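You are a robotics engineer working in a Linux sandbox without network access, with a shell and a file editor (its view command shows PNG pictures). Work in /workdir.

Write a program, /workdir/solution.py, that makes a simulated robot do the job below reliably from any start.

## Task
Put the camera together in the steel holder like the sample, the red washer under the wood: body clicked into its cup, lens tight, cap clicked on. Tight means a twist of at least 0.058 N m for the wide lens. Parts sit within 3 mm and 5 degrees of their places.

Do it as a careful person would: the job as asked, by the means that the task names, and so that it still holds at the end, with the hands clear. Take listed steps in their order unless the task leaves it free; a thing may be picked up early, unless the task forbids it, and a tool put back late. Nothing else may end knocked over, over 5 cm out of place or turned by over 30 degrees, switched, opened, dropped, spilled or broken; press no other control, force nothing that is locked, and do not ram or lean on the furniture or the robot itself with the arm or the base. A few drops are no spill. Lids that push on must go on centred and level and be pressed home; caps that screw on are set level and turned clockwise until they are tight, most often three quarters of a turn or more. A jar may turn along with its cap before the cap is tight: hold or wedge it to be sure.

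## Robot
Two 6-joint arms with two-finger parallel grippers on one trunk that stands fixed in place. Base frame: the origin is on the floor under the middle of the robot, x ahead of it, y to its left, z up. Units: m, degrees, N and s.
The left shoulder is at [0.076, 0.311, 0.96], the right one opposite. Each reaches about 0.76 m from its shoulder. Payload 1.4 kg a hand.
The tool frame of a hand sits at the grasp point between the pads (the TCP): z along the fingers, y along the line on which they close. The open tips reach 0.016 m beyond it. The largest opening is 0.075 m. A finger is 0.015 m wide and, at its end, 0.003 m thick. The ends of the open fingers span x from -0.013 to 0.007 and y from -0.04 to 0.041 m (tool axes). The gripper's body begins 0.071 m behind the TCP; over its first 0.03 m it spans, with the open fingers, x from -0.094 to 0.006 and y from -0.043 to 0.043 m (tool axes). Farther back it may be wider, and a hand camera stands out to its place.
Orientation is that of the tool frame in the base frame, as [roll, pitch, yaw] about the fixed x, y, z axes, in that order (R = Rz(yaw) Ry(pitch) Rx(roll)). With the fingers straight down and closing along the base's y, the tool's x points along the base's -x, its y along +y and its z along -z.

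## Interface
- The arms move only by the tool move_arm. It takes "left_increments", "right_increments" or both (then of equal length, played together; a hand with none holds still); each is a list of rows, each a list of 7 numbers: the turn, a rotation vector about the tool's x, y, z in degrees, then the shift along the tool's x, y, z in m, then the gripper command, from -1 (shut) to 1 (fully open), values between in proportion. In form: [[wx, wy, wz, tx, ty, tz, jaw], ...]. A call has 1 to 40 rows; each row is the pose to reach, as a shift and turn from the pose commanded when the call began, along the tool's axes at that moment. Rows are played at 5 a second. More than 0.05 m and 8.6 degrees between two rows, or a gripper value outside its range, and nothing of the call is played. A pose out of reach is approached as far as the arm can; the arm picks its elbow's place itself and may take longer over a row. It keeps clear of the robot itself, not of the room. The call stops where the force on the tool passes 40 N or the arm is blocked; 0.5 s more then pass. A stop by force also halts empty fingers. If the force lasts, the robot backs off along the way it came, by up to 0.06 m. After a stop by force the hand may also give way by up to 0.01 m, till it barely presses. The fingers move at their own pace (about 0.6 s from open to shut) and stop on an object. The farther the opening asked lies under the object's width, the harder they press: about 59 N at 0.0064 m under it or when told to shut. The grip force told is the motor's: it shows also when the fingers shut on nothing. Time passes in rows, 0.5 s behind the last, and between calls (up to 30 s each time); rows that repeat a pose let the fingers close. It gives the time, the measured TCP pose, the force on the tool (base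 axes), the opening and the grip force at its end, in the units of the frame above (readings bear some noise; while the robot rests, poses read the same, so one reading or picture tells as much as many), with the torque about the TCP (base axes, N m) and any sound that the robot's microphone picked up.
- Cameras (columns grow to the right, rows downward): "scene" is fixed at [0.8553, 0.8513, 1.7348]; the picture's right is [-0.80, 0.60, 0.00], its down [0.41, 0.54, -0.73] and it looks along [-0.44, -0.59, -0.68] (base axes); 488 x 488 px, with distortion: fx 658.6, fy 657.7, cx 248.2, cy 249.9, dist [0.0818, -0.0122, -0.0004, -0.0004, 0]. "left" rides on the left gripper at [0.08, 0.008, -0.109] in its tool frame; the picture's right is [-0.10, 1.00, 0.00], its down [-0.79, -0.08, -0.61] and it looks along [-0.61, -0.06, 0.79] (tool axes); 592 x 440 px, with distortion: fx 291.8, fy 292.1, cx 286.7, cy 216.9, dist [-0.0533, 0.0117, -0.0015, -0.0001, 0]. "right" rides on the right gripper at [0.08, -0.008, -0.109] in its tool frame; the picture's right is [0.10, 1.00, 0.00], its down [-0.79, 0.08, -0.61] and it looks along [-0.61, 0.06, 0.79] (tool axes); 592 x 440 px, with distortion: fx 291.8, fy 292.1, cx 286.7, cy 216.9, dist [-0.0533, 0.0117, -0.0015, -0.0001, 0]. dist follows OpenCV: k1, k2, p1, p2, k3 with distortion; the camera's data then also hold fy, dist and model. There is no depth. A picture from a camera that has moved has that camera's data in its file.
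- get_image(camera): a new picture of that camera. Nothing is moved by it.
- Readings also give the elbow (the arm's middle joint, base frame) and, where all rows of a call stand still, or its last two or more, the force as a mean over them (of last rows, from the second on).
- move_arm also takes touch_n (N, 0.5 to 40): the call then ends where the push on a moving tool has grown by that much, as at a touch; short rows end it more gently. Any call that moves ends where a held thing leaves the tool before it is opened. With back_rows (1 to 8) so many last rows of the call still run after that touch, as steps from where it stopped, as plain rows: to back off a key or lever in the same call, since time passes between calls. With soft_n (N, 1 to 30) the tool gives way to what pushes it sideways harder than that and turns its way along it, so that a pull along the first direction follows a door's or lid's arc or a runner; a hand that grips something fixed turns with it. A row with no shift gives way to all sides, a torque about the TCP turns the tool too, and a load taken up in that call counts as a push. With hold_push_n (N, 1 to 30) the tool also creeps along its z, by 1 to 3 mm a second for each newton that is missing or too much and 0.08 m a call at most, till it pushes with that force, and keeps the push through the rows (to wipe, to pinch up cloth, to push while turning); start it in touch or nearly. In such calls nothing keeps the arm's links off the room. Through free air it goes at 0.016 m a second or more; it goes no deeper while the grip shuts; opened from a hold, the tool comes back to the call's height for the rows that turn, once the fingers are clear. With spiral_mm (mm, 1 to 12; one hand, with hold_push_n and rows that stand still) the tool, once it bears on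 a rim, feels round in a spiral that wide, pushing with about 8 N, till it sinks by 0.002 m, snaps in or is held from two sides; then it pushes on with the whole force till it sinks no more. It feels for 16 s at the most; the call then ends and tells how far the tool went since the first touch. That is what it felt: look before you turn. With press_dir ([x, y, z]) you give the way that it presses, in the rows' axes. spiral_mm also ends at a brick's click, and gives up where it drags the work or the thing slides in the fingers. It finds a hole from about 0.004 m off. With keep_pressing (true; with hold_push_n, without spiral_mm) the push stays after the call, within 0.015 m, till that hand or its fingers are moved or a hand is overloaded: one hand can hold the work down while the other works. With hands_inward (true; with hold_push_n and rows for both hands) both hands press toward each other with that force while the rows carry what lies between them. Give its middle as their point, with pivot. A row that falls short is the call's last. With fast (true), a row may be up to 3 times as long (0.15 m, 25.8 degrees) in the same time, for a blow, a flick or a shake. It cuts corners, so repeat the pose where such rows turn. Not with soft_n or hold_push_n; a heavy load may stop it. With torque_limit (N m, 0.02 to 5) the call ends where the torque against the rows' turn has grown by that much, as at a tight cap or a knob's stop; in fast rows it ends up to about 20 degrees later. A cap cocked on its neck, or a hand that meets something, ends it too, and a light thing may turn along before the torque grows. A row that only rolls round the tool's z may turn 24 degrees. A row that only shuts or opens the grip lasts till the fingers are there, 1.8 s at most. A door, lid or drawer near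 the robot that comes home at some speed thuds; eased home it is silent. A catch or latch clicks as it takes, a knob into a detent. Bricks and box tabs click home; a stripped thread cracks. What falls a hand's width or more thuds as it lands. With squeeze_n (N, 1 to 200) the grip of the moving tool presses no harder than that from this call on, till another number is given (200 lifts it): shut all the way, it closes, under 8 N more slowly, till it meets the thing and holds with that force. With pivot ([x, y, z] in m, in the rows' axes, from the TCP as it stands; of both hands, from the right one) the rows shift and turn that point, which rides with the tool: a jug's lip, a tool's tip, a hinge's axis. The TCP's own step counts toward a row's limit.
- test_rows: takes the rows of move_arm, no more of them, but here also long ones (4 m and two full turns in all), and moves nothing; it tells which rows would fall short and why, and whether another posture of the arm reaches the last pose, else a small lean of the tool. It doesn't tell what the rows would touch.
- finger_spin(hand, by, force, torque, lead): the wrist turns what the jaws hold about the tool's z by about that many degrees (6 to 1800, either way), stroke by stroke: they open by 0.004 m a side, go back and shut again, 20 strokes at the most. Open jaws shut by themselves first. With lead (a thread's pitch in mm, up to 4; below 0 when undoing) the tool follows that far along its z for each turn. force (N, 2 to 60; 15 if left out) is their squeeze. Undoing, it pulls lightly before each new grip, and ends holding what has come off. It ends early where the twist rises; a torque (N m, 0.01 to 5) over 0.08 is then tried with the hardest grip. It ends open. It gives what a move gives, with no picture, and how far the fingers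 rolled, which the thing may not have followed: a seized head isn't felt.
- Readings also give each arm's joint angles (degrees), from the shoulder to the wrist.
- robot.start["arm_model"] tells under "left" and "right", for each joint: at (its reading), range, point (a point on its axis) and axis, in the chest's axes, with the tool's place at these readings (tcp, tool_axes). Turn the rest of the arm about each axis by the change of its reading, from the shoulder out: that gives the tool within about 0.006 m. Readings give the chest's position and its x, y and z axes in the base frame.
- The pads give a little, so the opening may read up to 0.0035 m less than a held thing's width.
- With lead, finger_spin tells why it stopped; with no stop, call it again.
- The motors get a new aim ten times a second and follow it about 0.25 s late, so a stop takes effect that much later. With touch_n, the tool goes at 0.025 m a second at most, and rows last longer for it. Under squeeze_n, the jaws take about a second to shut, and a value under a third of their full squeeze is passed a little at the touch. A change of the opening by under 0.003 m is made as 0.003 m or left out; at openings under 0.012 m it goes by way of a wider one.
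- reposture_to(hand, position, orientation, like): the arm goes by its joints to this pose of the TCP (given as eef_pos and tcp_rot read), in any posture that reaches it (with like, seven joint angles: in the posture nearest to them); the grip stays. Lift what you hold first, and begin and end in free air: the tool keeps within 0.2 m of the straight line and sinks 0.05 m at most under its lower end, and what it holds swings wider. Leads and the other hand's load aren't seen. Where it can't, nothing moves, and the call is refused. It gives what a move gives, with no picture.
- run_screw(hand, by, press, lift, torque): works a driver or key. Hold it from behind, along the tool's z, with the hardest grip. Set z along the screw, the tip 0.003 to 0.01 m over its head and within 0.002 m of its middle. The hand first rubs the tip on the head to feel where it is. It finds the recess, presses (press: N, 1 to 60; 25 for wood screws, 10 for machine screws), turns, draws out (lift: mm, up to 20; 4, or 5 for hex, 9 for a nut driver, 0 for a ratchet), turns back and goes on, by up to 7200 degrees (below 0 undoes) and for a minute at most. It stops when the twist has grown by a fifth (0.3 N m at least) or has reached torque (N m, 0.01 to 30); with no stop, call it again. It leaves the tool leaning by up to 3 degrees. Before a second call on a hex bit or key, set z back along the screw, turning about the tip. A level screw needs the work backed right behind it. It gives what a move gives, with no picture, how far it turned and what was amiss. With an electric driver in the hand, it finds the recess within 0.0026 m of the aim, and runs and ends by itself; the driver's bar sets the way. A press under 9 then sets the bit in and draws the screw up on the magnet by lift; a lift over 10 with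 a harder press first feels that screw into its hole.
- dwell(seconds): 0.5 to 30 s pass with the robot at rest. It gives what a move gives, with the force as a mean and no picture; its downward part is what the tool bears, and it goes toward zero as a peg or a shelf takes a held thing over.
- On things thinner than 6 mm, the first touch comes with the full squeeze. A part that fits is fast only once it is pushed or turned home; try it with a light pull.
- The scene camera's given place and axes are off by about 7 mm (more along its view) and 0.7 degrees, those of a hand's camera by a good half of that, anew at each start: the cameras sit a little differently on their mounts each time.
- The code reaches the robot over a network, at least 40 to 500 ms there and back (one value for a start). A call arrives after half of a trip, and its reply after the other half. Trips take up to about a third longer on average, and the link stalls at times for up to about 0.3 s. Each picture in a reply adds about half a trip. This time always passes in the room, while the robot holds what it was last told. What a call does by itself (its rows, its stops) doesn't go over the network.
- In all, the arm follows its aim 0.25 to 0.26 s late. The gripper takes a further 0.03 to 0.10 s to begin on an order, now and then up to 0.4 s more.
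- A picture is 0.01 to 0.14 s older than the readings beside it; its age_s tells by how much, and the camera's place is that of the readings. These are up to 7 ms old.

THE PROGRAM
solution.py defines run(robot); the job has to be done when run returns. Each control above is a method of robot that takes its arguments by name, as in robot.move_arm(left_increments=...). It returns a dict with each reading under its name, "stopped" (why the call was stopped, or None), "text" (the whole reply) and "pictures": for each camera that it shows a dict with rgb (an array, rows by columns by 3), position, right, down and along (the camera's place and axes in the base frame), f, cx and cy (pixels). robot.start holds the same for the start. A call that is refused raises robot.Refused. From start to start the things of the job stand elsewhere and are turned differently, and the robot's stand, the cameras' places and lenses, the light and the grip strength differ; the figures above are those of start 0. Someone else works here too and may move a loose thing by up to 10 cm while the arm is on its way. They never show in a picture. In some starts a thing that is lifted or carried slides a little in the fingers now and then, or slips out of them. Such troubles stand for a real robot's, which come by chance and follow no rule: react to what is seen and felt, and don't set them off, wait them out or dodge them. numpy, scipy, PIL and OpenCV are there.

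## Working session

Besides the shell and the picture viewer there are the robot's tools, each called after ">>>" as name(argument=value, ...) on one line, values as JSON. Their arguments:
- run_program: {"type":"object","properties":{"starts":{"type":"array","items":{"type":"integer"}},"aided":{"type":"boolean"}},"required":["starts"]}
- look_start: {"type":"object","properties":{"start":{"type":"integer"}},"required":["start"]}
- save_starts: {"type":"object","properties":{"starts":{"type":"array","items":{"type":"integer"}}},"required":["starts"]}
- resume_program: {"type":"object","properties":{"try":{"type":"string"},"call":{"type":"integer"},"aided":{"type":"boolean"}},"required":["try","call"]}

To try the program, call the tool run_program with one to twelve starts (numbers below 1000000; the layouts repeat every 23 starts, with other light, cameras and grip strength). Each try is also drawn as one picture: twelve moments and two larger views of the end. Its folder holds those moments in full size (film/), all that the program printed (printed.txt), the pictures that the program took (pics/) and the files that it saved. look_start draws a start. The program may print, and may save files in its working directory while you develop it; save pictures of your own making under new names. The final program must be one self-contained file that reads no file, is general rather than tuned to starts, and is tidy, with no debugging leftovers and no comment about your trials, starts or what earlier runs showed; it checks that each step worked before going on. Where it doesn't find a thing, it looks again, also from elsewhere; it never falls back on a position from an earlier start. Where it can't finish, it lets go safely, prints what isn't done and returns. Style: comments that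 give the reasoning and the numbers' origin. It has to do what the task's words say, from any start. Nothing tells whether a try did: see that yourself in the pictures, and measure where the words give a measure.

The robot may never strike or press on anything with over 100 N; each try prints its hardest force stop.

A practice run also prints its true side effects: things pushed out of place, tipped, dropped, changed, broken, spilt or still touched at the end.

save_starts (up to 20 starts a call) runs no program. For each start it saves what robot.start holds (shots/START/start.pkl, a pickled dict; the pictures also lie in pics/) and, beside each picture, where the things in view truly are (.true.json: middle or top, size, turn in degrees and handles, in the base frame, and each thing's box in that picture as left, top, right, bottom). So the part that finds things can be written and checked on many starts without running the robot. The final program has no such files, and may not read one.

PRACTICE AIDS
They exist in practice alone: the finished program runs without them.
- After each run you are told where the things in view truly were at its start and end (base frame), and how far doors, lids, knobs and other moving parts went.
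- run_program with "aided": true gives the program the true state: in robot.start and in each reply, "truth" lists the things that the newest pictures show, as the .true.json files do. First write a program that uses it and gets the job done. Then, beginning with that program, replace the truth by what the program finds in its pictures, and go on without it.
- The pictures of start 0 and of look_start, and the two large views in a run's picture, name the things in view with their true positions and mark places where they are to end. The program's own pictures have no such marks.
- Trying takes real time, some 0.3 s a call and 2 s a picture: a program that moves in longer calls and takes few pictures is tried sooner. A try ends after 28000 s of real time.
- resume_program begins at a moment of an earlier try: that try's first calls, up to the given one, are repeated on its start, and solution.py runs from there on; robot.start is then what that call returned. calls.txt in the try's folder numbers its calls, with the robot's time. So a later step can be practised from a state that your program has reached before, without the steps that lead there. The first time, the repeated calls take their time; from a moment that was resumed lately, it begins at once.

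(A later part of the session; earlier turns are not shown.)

```bash
cd /workdir; ls -la . src tools runs; cat src/a_geom.py
```

```text
.:
total 48
drwxr-xr-x  9 agent agent 4096 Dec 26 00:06 .
drwxr-xr-x 22 root  root  4096 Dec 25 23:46 ..
drwxr-xr-x  2 agent agent 4096 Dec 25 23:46 pics
drwxr-xr-x  8 agent agent 4096 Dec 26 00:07 runs
drwxr-xr-x 25 agent agent 4096 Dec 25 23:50 shots
-rw-r--r--  1 agent agent 6175 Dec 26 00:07 solution.py
drwxr-xr-x  2 agent agent 4096 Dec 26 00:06 src
drwxr-xr-x  3 agent agent 4096 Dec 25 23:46 start0
drwxr-xr-x  2 agent agent 4096 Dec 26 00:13 tools
drwxr-xr-x  2 agent agent 4096 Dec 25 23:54 view

runs:
total 32
drwxr-xr-x 8 agent agent 4096 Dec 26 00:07 .
drwxr-xr-x 9 agent agent 4096 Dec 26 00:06 ..
drwxr-xr-x 3 agent agent 4096 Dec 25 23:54 003_start13
drwxr-xr-x 4 agent agent 4096 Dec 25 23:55 004_start0
drwxr-xr-x 4 agent agent 4096 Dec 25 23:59 005_start13
drwxr-xr-x 4 agent agent 4096 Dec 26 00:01 006_start5
drwxr-xr-x 4 agent agent 4096 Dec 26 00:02 007_start5
drwxr-xr-x 4 agent agent 4096 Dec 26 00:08 008_start11

src:
total 28
drwxr-xr-x 2 agent agent  4096 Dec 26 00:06 .
drwxr-xr-x 9 agent agent  4096 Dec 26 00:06 ..
-rw-r--r-- 1 agent agent 17864 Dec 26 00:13 a_geom.py

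tools:
total 60
drwxr-xr-x 2 agent agent 4096 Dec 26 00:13 .
drwxr-xr-x 9 agent agent 4096 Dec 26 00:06 ..
-rw-r--r-- 1 agent agent  626 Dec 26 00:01 an1.py
-rw-r--r-- 1 agent agent 2541 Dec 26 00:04 ba0.py
-rw-r--r-- 1 agent agent 2242 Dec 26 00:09 fing.py
-rw-r--r-- 1 agent agent 4182 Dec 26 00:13 geo.py
-rw-r--r-- 1 agent agent 1692 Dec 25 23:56 kin.py
-rw-r--r-- 1 agent agent  859 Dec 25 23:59 mont.py
-rw-r--r-- 1 agent agent  716 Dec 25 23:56 reach.py
-rw-r--r-- 1 agent agent  802 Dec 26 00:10 reach2.py
-rw-r--r-- 1 agent agent  320 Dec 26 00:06 t1.py
-rw-r--r-- 1 agent agent  770 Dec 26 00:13 t2.py
-rw-r--r-- 1 agent agent 5001 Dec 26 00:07 xlib.py
import cv2
import numpy as np
from scipy.spatial.transform import Rotation

MM = 0.001
DEG = np.pi / 180
UP = np.array([0.0, 0.0, 1.0])


# ---------------------------------------------------------------- poses
# A pose is a 4 x 4 matrix. A twist is a shift and a rotation vector (base axes) about a pose's own origin.

def turn(vector):
    """Rotation matrix of a rotation vector in radians."""
    return cv2.Rodrigues(np.asarray(vector, float))[0]


def turn_of(matrix):
    return Rotation.from_matrix(matrix).as_rotvec()


def about_z(degrees):
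    return turn([0, 0, degrees * DEG])


def about_y(degrees):
    return turn([0, degrees * DEG, 0])


def pose(place=(0, 0, 0), axes=np.eye(3)):
    out = np.eye(4)
    out[:3, :3], out[:3, 3] = axes, place
    return out


def inverse(a):
    return pose(-a[:3, :3].T @ a[:3, 3], a[:3, :3].T)


def carry(a, points):
    return np.asarray(points, float) @ a[:3, :3].T + a[:3, 3]


def shifted(a, by):
    return pose(a[:3, 3] + by, a[:3, :3])


def twisted(a, twist):
    return pose(a[:3, 3] + twist[:3], turn(twist[3:]) @ a[:3, :3])


def twist_between(a, b):
    return np.r_[b[:3, 3] - a[:3, 3], turn_of(b[:3, :3] @ a[:3, :3].T)]


def unit(v):
    v = np.asarray(v, float)
    return v / np.maximum(np.linalg.norm(v, axis=-1, keepdims=True), 1e-12)


def cross_matrix(v):
    return np.array([[0, -v[2], v[1]], [v[2], 0, -v[0]], [-v[1], v[0], 0]])


def heading(v):
    return np.arctan2(v[1], v[0]) / DEG


def wrapped(degrees, period=360):
    return (degrees + period / 2) % period - period / 2


def angle_between(a, b):
    return np.arccos(np.clip(unit(a) @ unit(b), -1, 1)) / DEG


# ---------------------------------------------------------------- shapes

class Solid:
    """A box or a cylinder along z, perhaps with flats and a bore. Sizes are given in mm."""

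    def __init__(self, paint, z0, z1, r=0, hx=0, hy=0, bore=0, at=(0, 0), frame=np.eye(4), traced=True):
        self.paint, self.traced = paint, traced
        self.r, self.bore = r * MM, bore * MM
        self.low = np.array([-(hx or r), -(hy or r), z0]) * MM
        self.high = np.array([hx or r, hy or r, z1]) * MM
        self.frame = frame @ pose([at[0] * MM, at[1] * MM, 0])

    def hit(self, eye, rays):
        """How far each ray (own frame) goes before it enters the solid; inf where it misses."""
        with np.errstate(divide="ignore", invalid="ignore"):
            a, b = (self.low - eye) / rays, (self.high - eye) / rays
            near, far = np.minimum(a, b).max(1), np.maximum(a, b).min(1)
            square = rays[:, 0] ** 2 + rays[:, 1] ** 2
            middle = -(rays[:, :2] @ eye[:2]) / square
            miss = eye[:2] @ eye[:2] - middle ** 2 * square
            if self.r:
                half = np.sqrt((self.r ** 2 - miss) / square)
                near, far = np.maximum(near, middle - half), np.minimum(far, middle + half)
            if self.bore:
                half = np.sqrt((self.bore ** 2 - miss) / square)
                near = np.where(np.abs(near - middle) < half, middle + half, near)
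            return np.where((near < far) & (near > 0), near, np.inf)

    def distance(self, points):
        """Distance of points (own frame) from the solid, with its bore taken as filled."""
        out = np.maximum(self.low - points, points - self.high)
        if self.r:
            out[:, 0] = np.maximum(np.hypot(points[:, 0], points[:, 1]) - self.r, out[:, 1])
            out[:, 1] = -1
        return np.linalg.norm(np.maximum(out, 0), axis=1) + np.minimum(out.max(1), 0)

    def edges(self, eye, spacing):
        """Points and tangents on the edges and on the outline as seen from eye (own frame)."""
        points, tangents = [], []

        def line(a, b):
            a, b = np.array(a), np.array(b)
            count = int(np.clip(np.linalg.norm(b - a) / spacing, 1, 60))
            points.append(a + np.outer((np.arange(count) + 0.5) / count, b - a))
            tangents.append(np.tile(unit(b - a), (count, 1)))

        def circle(radius, z):
            count = int(np.clip(2 * np.pi * radius / spacing, 8, 90))
            angle = np.arange(count) * 2 * np.pi / count
            cos, sin = np.cos(angle), np.sin(angle)
            flat = np.abs(radius * sin) > self.high[1]
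            points.append(np.c_[radius * cos, np.clip(radius * sin, self.low[1], self.high[1]), np.full(count, z)])
            tangents.append(unit(np.c_[-sin, np.where(flat, 0, cos), np.zeros(count)]))

        (x0, y0, z0), (x1, y1, z1) = self.low, self.high
        if self.r:
            circle(self.r, z0)
            circle(self.r, z1)
            away = np.hypot(eye[0], eye[1])
            if away > self.r:
                for side in (-1, 1):
                    angle = np.arctan2(eye[1], eye[0]) + side * np.arccos(self.r / away)
                    x, y = self.r * np.cos(angle), self.r * np.sin(angle)
                    if abs(y) <= y1:
                        line((x, y, z0), (x, y, z1))
        else:
            ring = [(x0, y0), (x1, y0), (x1, y1), (x0, y1)]
            for a, b in zip(ring, ring[1:] + ring[:1]):
                line((*a, z0), (*b, z0))
                line((*a, z1), (*b, z1))
                line((*a, z0), (*a, z1))
        if self.bore:
            circle(self.bore, z0)
            circle(self.bore, z1)
        return np.vstack(points), np.vstack(tangents)


# Typical colours (red, green, blue) of the materials. Only the sense of their differences is used.
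PAINTS = {"dark": (50, 50, 53), "black": (10, 10, 10), "steel": (140, 140, 145), "white": (170, 170, 175),
          "table": (170, 125, 90), "wood": (115, 68, 45), "pale": (150, 115, 70), "blue": (45, 75, 155),
          "red": (150, 28, 28), "brass": (185, 135, 40)}
PAINT_INDEX = {name: i for i, name in enumerate(PAINTS)}
# Rows: brightness, red against blue, green against both.
OPPONENT = np.array([[1 / 3, 1 / 3, 1 / 3], [1, 0, -1], [-0.5, 1, -0.5]])


def edge_filters():
    """For each pair of paints the mix of channels that rises from the first to the second, and whether its
    sign can be trusted: between like materials only the light decides which side is brighter."""
    colours = np.array(list(PAINTS.values()), float) @ OPPONENT.T
    count = len(colours)
    mix, signed = np.zeros((count, count, 3)), np.zeros((count, count), bool)
    for i in range(count):
        for j in range(count):
            step = colours[j] - colours[i]
            dim = min(colours[i, 0], colours[j, 0]) < 80
            step[0] *= (1.0 if abs(step[0]) > 35 else 0.0) if dim else 0.0
            signed[i, j] = np.linalg.norm(step) > 30
            mix[i, j] = unit(step * [1.5, 1, 1]) if signed[i, j] else (1, 0, 0)
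    return mix, signed


EDGE_MIX, EDGE_SIGNED = edge_filters()


class Picture:
    """A picture with its lens. The camera's frame is x right, y down, z along the view."""

    def __init__(self, data):
        self.rgb = np.asarray(data["rgb"])
        self.height, self.width = self.rgb.shape[:2]
        self.focal = np.array([data["f"], data.get("fy", data["f"])], float)
        self.centre = np.array([data["cx"], data["cy"]], float)
        self.dist = np.array(data.get("dist", np.zeros(5)), float)
        axes = np.array([data["right"], data["down"], data["along"]], float).T
        self.read = pose(data["position"], Rotation.from_matrix(axes).as_matrix())
        self.channels = cv2.GaussianBlur((self.rgb @ OPPONENT.T).astype(np.float32), (0, 0), 0.7)
        self.hidden = np.zeros((self.height, self.width), np.uint8)

    def project(self, local):
        """Pixels of points in the camera's frame."""
        k1, k2, p1, p2, k3 = self.dist
        x, y = np.clip(local[:, :2] / np.maximum(local[:, 2:], 1e-3), -3, 3).T
        r2 = x * x + y * y
        gain = 1 + r2 * (k1 + r2 * (k2 + r2 * k3))
        return np.c_[x * gain + 2 * p1 * x * y + p2 * (r2 + 2 * x * x),
                     y * gain + 2 * p2 * x * y + p1 * (r2 + 2 * y * y)] * self.focal + self.centre

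    def rays(self, pixels):
        lens = np.array([[self.focal[0], 0, self.centre[0]], [0, self.focal[1], self.centre[1]], [0, 0, 1]])
        flat = cv2.undistortPoints(np.asarray(pixels, float).reshape(-1, 1, 2), lens, self.dist)[:, 0]
        return unit(np.c_[flat, np.ones(len(flat))])

    def shows(self, local, margin=3):
        """Which points (camera frame) fall into the picture and beside the gripper."""
        pixels = self.project(local)
        inside = ((local[:, 2] > 0.02) & (np.abs(local[:, :2]).max(1) < 1.5 * local[:, 2]) & (pixels >= margin).all(1)
                  & (pixels < [self.width - 1 - margin, self.height - 1 - margin]).all(1))
        u, v = np.round(pixels[inside]).astype(int).T
        inside[inside] = self.hidden[v, u] == 0
        return inside

    def sample(self, pixels, image=None):
        pixels = np.asarray(pixels, np.float32)
        return cv2.remap(self.channels if image is None else image, pixels[..., 0], pixels[..., 1],
                         cv2.INTER_LINEAR, borderMode=cv2.BORDER_REPLICATE)


def cast(scene, eye, rays):
    """Distance and index of the first solid on each ray. scene lists (name, solid, the solid's pose)."""
    depth, index = np.full(len(rays), np.inf), np.full(len(rays), -1)
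    for i, (_, solid, frame) in enumerate(scene):
        towards = carry(frame, (solid.low + solid.high) / 2) - eye
        reach = np.linalg.norm(solid.high - solid.low) / 2
        near = np.flatnonzero(towards @ towards - (rays @ towards) ** 2 < reach ** 2)
        if len(near):
            far = solid.hit((eye - frame[:3, 3]) @ frame[:3, :3], rays[near] @ frame[:3, :3])
            first = far < depth[near]
            depth[near[first]], index[near[first]] = far[first], i
    return depth, index


class Outline:
    """The visible edge points of some things in one picture, with the colour step expected at each."""

    def __init__(self, picture, camera, scene, names, spacing=3.5):
        eye, back = camera[:3, 3], inverse(camera)
        points, tangents, source = [np.zeros((0, 3))], [np.zeros((0, 3))], [np.zeros(0, int)]
        for i, (name, solid, frame) in enumerate(scene):
            if name in names and solid.traced:
                away = np.linalg.norm(frame[:3, 3] - eye)
                p, t = solid.edges(carry(inverse(frame), eye), spacing * away / picture.focal[0])
                points.append(carry(frame, p))
                tangents.append(t @ frame[:3, :3].T)
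                source.append(np.full(len(p), i))
        points, tangents, source = np.vstack(points), np.vstack(tangents), np.concatenate(source)
        keep = picture.shows(carry(back, points))
        points, tangents, source = points[keep], tangents[keep], source[keep]
        away = np.linalg.norm(points - eye, axis=1)
        rays = unit(points - eye)
        across = np.cross(rays, tangents)
        # Rays 1.5 px to either side tell the two materials, and whether something in front comes too near.
        aside = unit(across) * 1.5 / picture.focal[0]
        depth, index = cast(scene, eye, unit(np.vstack([rays, rays - aside, rays + aside])))
        depth, index = depth.reshape(3, -1), index.reshape(3, -1)
        keep = ((depth[0] > away - 0.7 * MM) & (np.linalg.norm(across, axis=1) > 0.25)
                & ((depth[1:] > away - 8 * MM) | (index[1:] == source)).all(0) & (index[1:] == source).any(0))
        paints = np.array([PAINT_INDEX[solid.paint] for _, solid, _ in scene] + [PAINT_INDEX["table"]])
        first, second = paints[index[1:, keep]]
        self.points, self.source = points[keep], source[keep]
        self.owner = np.array([scene[i][0] for i in self.source], str)
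        self.mix, self.signed = EDGE_MIX[first, second], EDGE_SIGNED[first, second]
        self.pixels = picture.project(carry(back, self.points))
        along = unit(picture.project(carry(back, self.points + 1e-4 * tangents[keep])) - self.pixels)
        normals = np.c_[-along[:, 1], along[:, 0]]
        beside = picture.project(carry(back, self.points + 0.1 * aside[keep])) - self.pixels
        self.normals = normals * np.sign((normals * beside).sum(1))[:, None]

    def steps(self, picture, pixels, half=1.0):
        """Strength (grey levels a pixel) of the expected step at pixels[point, trial]."""
        offset = half * self.normals[:, None]
        rise = ((picture.sample(pixels + offset) - picture.sample(pixels - offset)) * self.mix[:, None]).sum(2)
        return np.where(self.signed[:, None], rise, np.abs(rise)) / (2 * half)

    def search(self, picture, reach, shift=(0, 0)):
        """Each point's three strongest steps within reach px along its normal: offsets and weights."""
        offsets = np.arange(-reach - 1, reach + 1.01, 0.5)
        start = self.normals @ np.asarray(shift, float)
        trial = self.pixels[:, None] + np.asarray(shift) + offsets[:, None] * self.normals[:, None]
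        strength = self.steps(picture, trial)
        before, here, after = strength[:, :-2], strength[:, 1:-1], strength[:, 2:]
        peak = np.where((here > before) & (here >= after), here, 0)
        best = np.argsort(-peak, axis=1)[:, :3]
        before, here, after, peak = (np.take_along_axis(a, best, 1) for a in (before, here, after, peak))
        fine = np.clip((after - before) / (2 * np.maximum(2 * here - before - after, 1e-6)), -0.5, 0.5)
        # Grain makes steps of about one grey level a pixel; from six on a step is surely an edge.
        weight = np.clip((peak - 1.2) / 5, 0, 1) * (peak / np.maximum(peak.max(1, keepdims=True), 1e-6)).clip(0) ** 0.5
        return start[:, None] + offsets[best + 1] + 0.5 * fine, weight


# ---------------------------------------------------------------- the hand as its camera sees it
# A finger's outline in tool axes (mm; y counts outward from the pad), triangulated from pictures at several
# openings: the pad's slanting far edge up to the tip, and the back of the straight near edge.
FINGER_FAR = np.array([(-41, 2.0, -26.6), (-30.6, 1.1, -15.1), (-22.7, 0.45, -6.9), (-15.2, 0.1, 1.9),
                       (-9.2, 0.05, 8.8), (-5.4, 0.05, 12.6), (-3.6, 0, 14.5), (0.5, 0, 15.2), (5, 0, 15.2)])
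FINGER_NEAR = np.array([(7.7, 3.2, 10.5), (7.6, 4.95, 2.0), (7.6, 6.8, -8.3), (7.8, 8.0, -13.9),
                        (7.8, 10.1, -19.1), (7.6, 14.5, -30.1), (7.6, 19.4, -41.6), (7.4, 22.2, -48.2)])
FINGER_ROOT = np.array([(8, 26, -53), (8, 26, -64), (8, 0, -64), (-60, 3, -48), (-60, 26, -53), (7.5, 0, 15.5)])


def both_fingers(points, width):
    return [points * MM * [1, side, 1] + [0, side * width / 2, 0] for side in (-1, 1)]


def hide_gripper(picture, mount, width, rim):
    """Marks the part of a hand's picture that the gripper covers. mount is the camera in the tool's frame."""
    half = max(0.046, width / 2 + 0.027)
    body = np.array([(x, y, z) for x in (-0.094, 0.009) for y in np.linspace(-half, half, 5) for z in (-0.053, -0.12)])
    picture.hidden[:] = 0
    for points in both_fingers(np.vstack([FINGER_FAR, FINGER_NEAR, FINGER_ROOT]), width) + [body]:
        hull = cv2.convexHull(np.round(picture.project(carry(inverse(mount), points))).astype(np.int32))
        cv2.fillConvexPoly(picture.hidden, hull, 1)
    picture.hidden = cv2.dilate(picture.hidden, np.ones((2 * rim + 1, 2 * rim + 1), np.uint8))


class FingerOutline(Outline):
    """The two fingers' outlines in tool axes; they are darker than nearly all that lies behind them."""

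    def __init__(self, picture, mount, width):
        points, ahead, inner = [], [], []
        for line in (FINGER_FAR, FINGER_NEAR):
            run = np.r_[0, np.cumsum(np.linalg.norm(np.diff(line, axis=0), axis=1))]
            steps = np.arange(0, run[-1] - 0.2, 1.0)
            here, later = (np.stack([np.interp(steps + d, run, c) for c in line.T], 1) for d in (0, 0.1))
            points += both_fingers(here, width)
            ahead += both_fingers(later, width)
            inner += both_fingers(np.tile([0, 5, -20.0], (len(here), 1)), width)
        self.points = np.vstack(points)
        self.pixels, later, inner = (picture.project(carry(inverse(mount), np.vstack(p))) for p in (points, ahead, inner))
        along = unit(later - self.pixels)
        normals = np.c_[-along[:, 1], along[:, 0]]
        self.normals = normals * np.sign((normals * (self.pixels - inner)).sum(1))[:, None]
        self.mix, self.signed = np.tile(unit([3, 1, 0]), (len(along), 1)), np.ones(len(along), bool)


def best_shifts(picture, outline, reach, count=3):
    """The few shifts of the whole outline (px) at which most of it lies on steps of the expected colour."""
    stride = max(1.5, reach / 14)
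    line = np.arange(-np.ceil(reach / stride), np.ceil(reach / stride) + 1) * stride
    shifts = np.stack(np.meshgrid(line, line), -1).reshape(-1, 2)
    strength = outline.steps(picture, outline.pixels[:, None] + shifts, stride) * stride
    score = np.clip((strength - 2) / 10, 0, 1).mean(0).reshape(len(line), -1).astype(np.float32)
    peaks = np.flatnonzero(score >= cv2.dilate(score, np.ones((3, 3), np.uint8)))
    return shifts[peaks[np.argsort(-score.ravel()[peaks])[:count]]]


def pixel_rates(picture, camera, points, normals):
    """How fast each edge point's pixel moves along its normal as the point moves (px/m, base axes)."""
    local = carry(inverse(camera), points)
    here = picture.project(local)
    rates = [((picture.project(local + step) - here) * normals).sum(1) / 1e-5 for step in np.eye(3) * 1e-5]
    return np.stack(rates, 1) @ camera[:3, :3].T


def matched(offsets, weights, moved, sigma):
    """Soft choice among each point's steps, given how far the fit has moved the point: target and trust."""
    near = weights * np.exp(-0.5 * ((offsets - moved[:, None]) / sigma) ** 2)
    total = near.sum(1)
    return (near * offsets).sum(1) / np.maximum(total, 1e-9), total / (total + 0.15) * np.minimum(weights.max(1), 1)
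```

```bash
cd /workdir; cat tools/geo.py; cat tools/kin.py; cat tools/xlib.py; cat tools/mont.py
```

```text
# offline: fit shape parameters + per-picture camera poses
import sys; sys.path.insert(0,'src'); sys.path.insert(0,'tools')
from a_geom import *
import pickle,json
np.set_printoptions(precision=2,suppress=True,linewidth=200)
PAR=dict(tp=10.5,bx=25.,by=25.,hb=23.,ui=16.6,uo=24.,uy=9.7,hu=51.5,px=29.2,py=45.5,pr=3.5,ph=73.,pock=16.5,
 sx=50.,sy=120.,sr=15.,sb=11.,sh=24.,wpr=11.5,ppr=8.5,wb=12.,pb=9.,
 cr=15.5,cb=11.,ch=36.,woodb=12.,
 b0=-39.5,b1=-15.,b2=-10.,b3=25.,b4=39.5,rp=10.,rf=17.5,ff=15.5,rb=11.,rt=8.,
 capr=17.5,caph=12.,lr=15.,lh=12.,
 smx=0.,smy=-5.,smt=10.)
try: PAR.update(json.load(open('tools/par.json')))
except FileNotFoundError: pass
def shapes(P):
    globals().update(P)
    S={}
    S['camera holder']=[Solid('steel',-37,tp-37,hx=60,hy=42),Solid('steel',tp-37,hb-37,hx=by,hy=bx,bore=pock)]+\
      [Solid('steel',hb-37,hu-37,hx=uy,hy=(uo-ui)/2,at=(0,s*(uo+ui)/2)) for s in(-1,1)]+[Solid('steel',tp-37,ph-37,r=pr,at=(s*py,px)) for s in(-1,1)]
    S['white kit board']=[Solid('white',-16,-8,hx=300,hy=125),Solid('steel',-8,sh-8,r=sr,bore=sb,at=(-sy,sx)),Solid('steel',-8,3,r=wpr,at=(-205,-55),traced=False),Solid('steel',-8,3,r=ppr,at=(-210,40),traced=False)]
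    S['red washer']=[Solid('red',-2,2,r=19,bore=wb)]
    S['brass plate']=[Solid('brass',-2,2,r=23,bore=pb)]
    S['grooved cup']=[Solid('dark',-18,ch-18,r=cr,bore=cb)]
    S['door piece']=[Solid('wood',-17.5,17.5,hx=55,hy=25,bore=woodb)]
    S['lens cap']=[Solid('blue',-6,caph-6,r=capr)]
    S['wide lens']=[Solid('dark',-8.5,lh-8.5,r=lr)]
    S['camera sample']=[Solid('pale',-30,smt-30,hx=70,hy=70),Solid('wood',smt-30,30,hx=17.5,hy=55,at=(-smy,smx))]
    S['camera body']=[Solid('dark',b0,b1,r=rp),Solid('dark',b1,b2,r=rf,hy=ff),Solid('dark',b2,b3,r=rb),Solid('black',b3,b4,r=rt)]
    return S
def truepose(t):
    return pose(t['centre'],about_z(t['yaw'])@turn([t['tilt']*DEG,0,0]))
def scene(S,T): return [(n,s,T[n]@s.frame) for n in S if n in T for s in S[n]]
def draw(pic,o,out=None,sc=2,off=None):
    im=cv2.resize(np.ascontiguousarray((255*(pic.rgb[...,::-1]/255.)**.7).astype(np.uint8)),None,fx=sc,fy=sc,interpolation=cv2.INTER_CUBIC)
    for i,p in enumerate(o.pixels):
        u,v=((p+.5)*sc-.5).round().astype(int); cv2.circle(im,(u,v),1,(0,255,0) if off is None or off[i] else (0,0,255),-1)
    if out: cv2.imwrite(out,im)
    return im
def pics(run,cams=('left','right')):
    st,log=pickle.load(open(run+'/log.pkl','rb')); last=st; T={}; out=[]
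    for t in st['truth']:
        if 'size' in t: T[t['name']]=truepose(t)
    for i,l in enumerate(log):
        o=l[2]
        if 'left_eef_pos' in o: last=o
        for t in o.get('truth',[]):
            if 'size' in t: T[t['name']]=truepose(t)
        for c,d in o['pictures'].items():
            if c in cams: out.append(dict(i=i+1,cam=c,pic=Picture(d),T=dict(T),read=last,st=st))
    return out
def mount0(h):
    sg=1 if h=='left' else -1
    A=np.array([[-.0974*sg,.9952,0],[-.7878,-.077*sg,-.611],[-.6082,-.0598*sg,.7916]]).T
    return pose([.08,.008*sg,-.109],Rotation.from_matrix(A).as_matrix())
def tool(r,h): return pose(r[h+'_eef_pos'],Rotation.from_euler('xyz',r[h+'_tcp_rot'],degrees=True).as_matrix())
def fitcam(pic,make,cam0,sig,reach=25,sched=(6,4,2.5,1.5,1,.7,.7)):
    best=None
    o=make(cam0)
    for sh in best_shifts(pic,o,reach,3) if reach else [(0,0)]:
        cam=cam0.copy()
        for k,sg in enumerate(sched):
            oo=make(cam) if k else o
            off,w=oo.search(pic,int(2.5*sg+1),sh if k==0 else (0,0))
            g=pixel_rates(pic,cam,oo.points,oo.normals); J=-np.c_[g,np.cross(oo.points-cam[:3,3],g)]
            mv=oo.normals@np.array(sh,float) if k==0 else np.zeros(len(g)); e=twist_between(cam0,cam); L=np.diag(1/np.array(sig)**2)
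            for it in range(4):
                t,tw=matched(off,w,mv,sg); d=np.linalg.solve(J.T@(J*tw[:,None])/sg**2+L,J.T@(tw*t)/sg**2-L@e); mv=J@d
            cam=twisted(cam,d)
        sc=tw.sum()/len(o.points)
        if best is None or sc>best[0]: best=(sc,cam,oo,tw,np.sqrt((tw*(t-mv)**2).sum()/tw.sum()))
    return best
def fitmount(pic,h,w,rs=.25):
    return fitcam(pic,lambda m:FingerOutline(pic,m,w),mount0(h),[.0025]*3+[rs*DEG]*3,20)
import numpy as np, pickle
from scipy.spatial.transform import Rotation as Rot
def rv(v): return Rot.from_rotvec(np.radians(v)).as_matrix()
def Rz(a): return rv([0,0,a])
def Ry(a): return rv([0,a,0])
def Rx(a): return rv([a,0,0])
DOWN=np.diag([-1.,1,-1])
def axrot(a,t):
    K=np.array([[0,-a[2],a[1]],[a[2],0,-a[0]],[-a[1],a[0],0]])
    return np.eye(3)+np.sin(t)*K+(1-np.cos(t))*K@K
class Kin:
    def __init__(s,start,h):
        m=start['arm_model'][h]; u=[0,1,3,4,5,6]; s.u=u
        c=np.array(start['chest position'])
        s.q0=np.array(m['at'])[u]; s.rng=np.array(m['range'])[u]
        s.P=np.array(m['point'])[u]+c; s.A=np.array(m['axis'])[u]; s.A/=np.linalg.norm(s.A,axis=1)[:,None]
        s.p0=np.array(m['tcp'])+c; s.R0=Rot.from_matrix(np.array(m['tool_axes']).T).as_matrix()
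    def fk(s,q):
        R=np.eye(3); t=np.zeros(3); P=[];A=[]
        for i in range(6):
            P.append(R@s.P[i]+t); A.append(R@s.A[i])
            Q=axrot(s.A[i],np.radians(q[i]-s.q0[i]))
            t=t+R@(s.P[i]-Q@s.P[i]); R=R@Q
        p=R@s.p0+t; P=np.array(P);A=np.array(A)
        J=np.vstack([np.cross(A,p-P).T,A.T])
        return p,R@s.R0,J,P
    def ik(s,p,R,q=None):
        q=np.array(s.q0 if q is None else q,float)
        for it in range(60):
            pp,RR,J,_=s.fk(q)
            e=np.r_[p-pp,0.2*Rot.from_matrix(R@RR.T).as_rotvec()]
            if np.linalg.norm(e)<1e-5: break
            J=J.copy(); J[3:]*=0.2
            d=np.linalg.solve(J.T@J+1e-5*np.eye(6),J.T@e)
            d*=min(1,0.3/np.abs(d).max())
            q+=np.degrees(d)
        ok=np.linalg.norm(e)<1e-3
        marg=np.minimum(q-s.rng[:,0],s.rng[:,1]-q).min() if ok else -99
        return q,marg
import numpy as np, pickle, cv2, time
from scipy.spatial.transform import Rotation as Rot
def Rm(rpy): return Rot.from_euler('xyz', rpy, degrees=True).as_matrix()
def rv(v): return Rot.from_rotvec(np.radians(v)).as_matrix()
def Rz(a): return rv([0,0,a])
def Ry(a): return rv([0,a,0])
def Rx(a): return rv([a,0,0])
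DOWN=np.diag([-1.,1,-1])
def axrot(a,t):
    K=np.array([[0,-a[2],a[1]],[a[2],0,-a[0]],[-a[1],a[0],0]])
    return np.eye(3)+np.sin(t)*K+(1-np.cos(t))*K@K
class Kin:
    def __init__(s,start,h):
        m=start['arm_model'][h]; u=[0,1,3,4,5,6]; s.u=u
        c=np.array(start['chest position'])
        s.q0=np.array(m['at'])[u]; s.rng=np.array(m['range'])[u]
        s.P=np.array(m['point'])[u]+c; s.A=np.array(m['axis'])[u]; s.A/=np.linalg.norm(s.A,axis=1)[:,None]
        s.p0=np.array(m['tcp'])+c; s.R0=Rot.from_matrix(np.array(m['tool_axes']).T).as_matrix()
    def fk(s,q):
        R=np.eye(3); t=np.zeros(3); P=[];A=[]
        for i in range(6):
            P.append(R@s.P[i]+t); A.append(R@s.A[i])
            Q=axrot(s.A[i],np.radians(q[i]-s.q0[i]))
            t=t+R@(s.P[i]-Q@s.P[i]); R=R@Q
        p=R@s.p0+t; P=np.array(P);A=np.array(A)
        J=np.vstack([np.cross(A,p-P).T,A.T])
        return p,R@s.R0,J,P
    def ik(s,p,R,q=None):
        q=np.array(s.q0 if q is None else q,float)
        for it in range(60):
            pp,RR,J,_=s.fk(q)
            e=np.r_[p-pp,0.2*Rot.from_matrix(R@RR.T).as_rotvec()]
            if np.linalg.norm(e)<1e-5: break
            J=J.copy(); J[3:]*=0.2
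            d=np.linalg.solve(J.T@J+1e-5*np.eye(6),J.T@e)
            d*=min(1,0.3/np.abs(d).max())
            q+=np.degrees(d)
        ok=np.linalg.norm(e)<1e-3
        marg=np.minimum(q-s.rng[:,0],s.rng[:,1]-q).min() if ok else -99
        return q,marg
class X:
    def __init__(s, robot):
        s.r=robot; s.last=robot.start; s.jaw={'left':1.,'right':1.}; s.log=[]; s.n=0
        s.K={h:Kin(robot.start,h) for h in s.jaw}
        s.cmd={h:s.pose(h) for h in s.jaw}
    def pose(s,h): return np.array(s.last[h+'_eef_pos']), Rm(s.last[h+'_tcp_rot'])
    def q(s,h): return np.array(s.last[h+'_joint angles'])[[0,1,3,4,5,6]]
    def call(s,name,**k):
        out=getattr(s.r,name)(**k); 
        if 'left_eef_pos' in out or 'right_eef_pos' in out: s.last={**s.last,**out}
        s.log.append((name,k,out,dict(s.cmd)))
        for l in out['text'].split('\n'):
            if 'reach' in l or 'stop' in l or 'sound' in l: print('   !',l)
        return out
    def pic(s,h): return s.call('get_image',camera=h)
    def play(s,h,poses,jaw=None,**k):
        if jaw is not None: s.jaw[h]=jaw
        for a in range(0,len(poses),40):
            p0,R0=s.cmd[h]
            rows=[[*Rot.from_matrix(R0.T@R).as_rotvec(degrees=True),*(R0.T@(p-p0)),s.jaw[h]] for p,R in poses[a:a+40]]
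            s.cmd[h]=poses[a:a+40][-1]
            o=s.call('move_arm',**{h+'_increments':[[float(a) for a in r] for r in rows]},**k)
        return o
    def line(s,h,p,R=None,step=0.03,astep=6,hold=0,**k):
        p0,R0=s.cmd[h]; p=np.asarray(p,float); R=R0 if R is None else R
        w=Rot.from_matrix(R@R0.T).as_rotvec(degrees=True)
        n=int(max(1,np.ceil(np.linalg.norm(p-p0)/step),np.ceil(np.linalg.norm(w)/astep)))
        P=[(p0+(p-p0)*i/n,rv(w*i/n)@R0) for i in range(1,n+1)]
        return s.play(h,P+[P[-1]]*hold,**k)
    def joint(s,h,p,R,hold=1,**k):
        K=s.K[h]; q0,_=K.ik(*s.cmd[h],s.q(h)); q1,m=K.ik(p,R,[q0[0],50,80,20,90,0])
        if m<1: print('UNREACH',h,p,m); return None
        for n in range(1,200):
            P=[K.fk(q0+(q1-q0)*i/n)[:2] for i in range(n+1)]
            if all(np.linalg.norm(a[0]-b[0])<0.04 and np.degrees(Rot.from_matrix(a[1].T@b[1]).magnitude())<7.5 for a,b in zip(P,P[1:])): break
        return s.play(h,P[1:]+[P[-1]]*hold,**k)
    def radial(s,h,p):
        b=s.K[h].P[0]; return np.degrees(np.arctan2(p[1]-b[1],p[0]-b[0]))
    def look(s,h,target,dyaw,tilt,dist,up=14,via=0.04):
        R=Rz(s.radial(h,target)+dyaw)@Ry(-tilt)@DOWN
        sy=1 if h=='left' else -1
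        c=np.array([0.08,0.008*sy,-0.109]); a=np.array([-0.61,-0.06*sy,0.79])
        a=rv([0,up,0])@a
        p=np.asarray(target)-R@(c+a*dist)
        K=s.K[h]; g=[0,50,80,20,90,0]
        def above(p,R):
            b=np.r_[(K.P[0]-p)[:2],0]; b/=np.linalg.norm(b)
            for d in (0,.02,.04,.06):
                pp=np.array([p[0],p[1],max(p[2],0.9)])+b*d
                if K.ik(pp,R,g)[1]>1: return pp
        if K.ik(p,R,g)[1]<1 or above(p,R) is None: print('UNREACH',target,dyaw,tilt,dist); return
        p0,R0=s.cmd[h]
        if p0[2]<0.9: s.joint(h,above(p0,R0),R0,hold=0)
        if p[2]<0.9: s.joint(h,above(p,R),R,hold=0)
        s.joint(h,p,R,hold=2)
        print('pic',len([1 for l in s.log if l[0]=='get_image'])+1,target,dyaw,tilt,dist,p.round(3),s.pose(h)[0])
        return s.pic(h)
    def save(s,name='log.pkl'):
        pickle.dump((s.r.start,s.log),open(name,'wb'))

def run(robot):
    x=X(robot)
    try: body(x,robot)
    finally: x.save()
import sys,cv2,numpy as np
a=sys.argv[1:]; rot='-r' in a; a=[x for x in a if x!='-r']
g=1.0
for x in a:
    if x.startswith('-g'): g=float(x[2:])
a=[x for x in a if not x.startswith('-g')]
out,cols,sc=a[0],int(a[1]),float(a[2]); ims=[]
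for f in a[3:]:
    n,*c=f.split(':'); im=cv2.imread(n)
    if c: x0,y0,x1,y1=map(int,c[0].split(',')); im=im[y0:y1,x0:x1]
    if rot: im=im[::-1,::-1]
    im=(255*(im/255.)**g).astype(np.uint8)
    im=cv2.resize(im,None,fx=sc,fy=sc,interpolation=cv2.INTER_CUBIC)
    cv2.putText(im,n.split('/')[-1][:-4],(3,14),0,0.5,(0,255,0),1); ims.append(im)
h=max(i.shape[0] for i in ims); w=max(i.shape[1] for i in ims)
ims=[np.pad(i,((0,h-i.shape[0]),(0,w-i.shape[1]),(0,0))) for i in ims]
while len(ims)%cols: ims.append(np.zeros_like(ims[0]))
cv2.imwrite(out,np.vstack([np.hstack(ims[r:r+cols]) for r in range(0,len(ims),cols)]))
```

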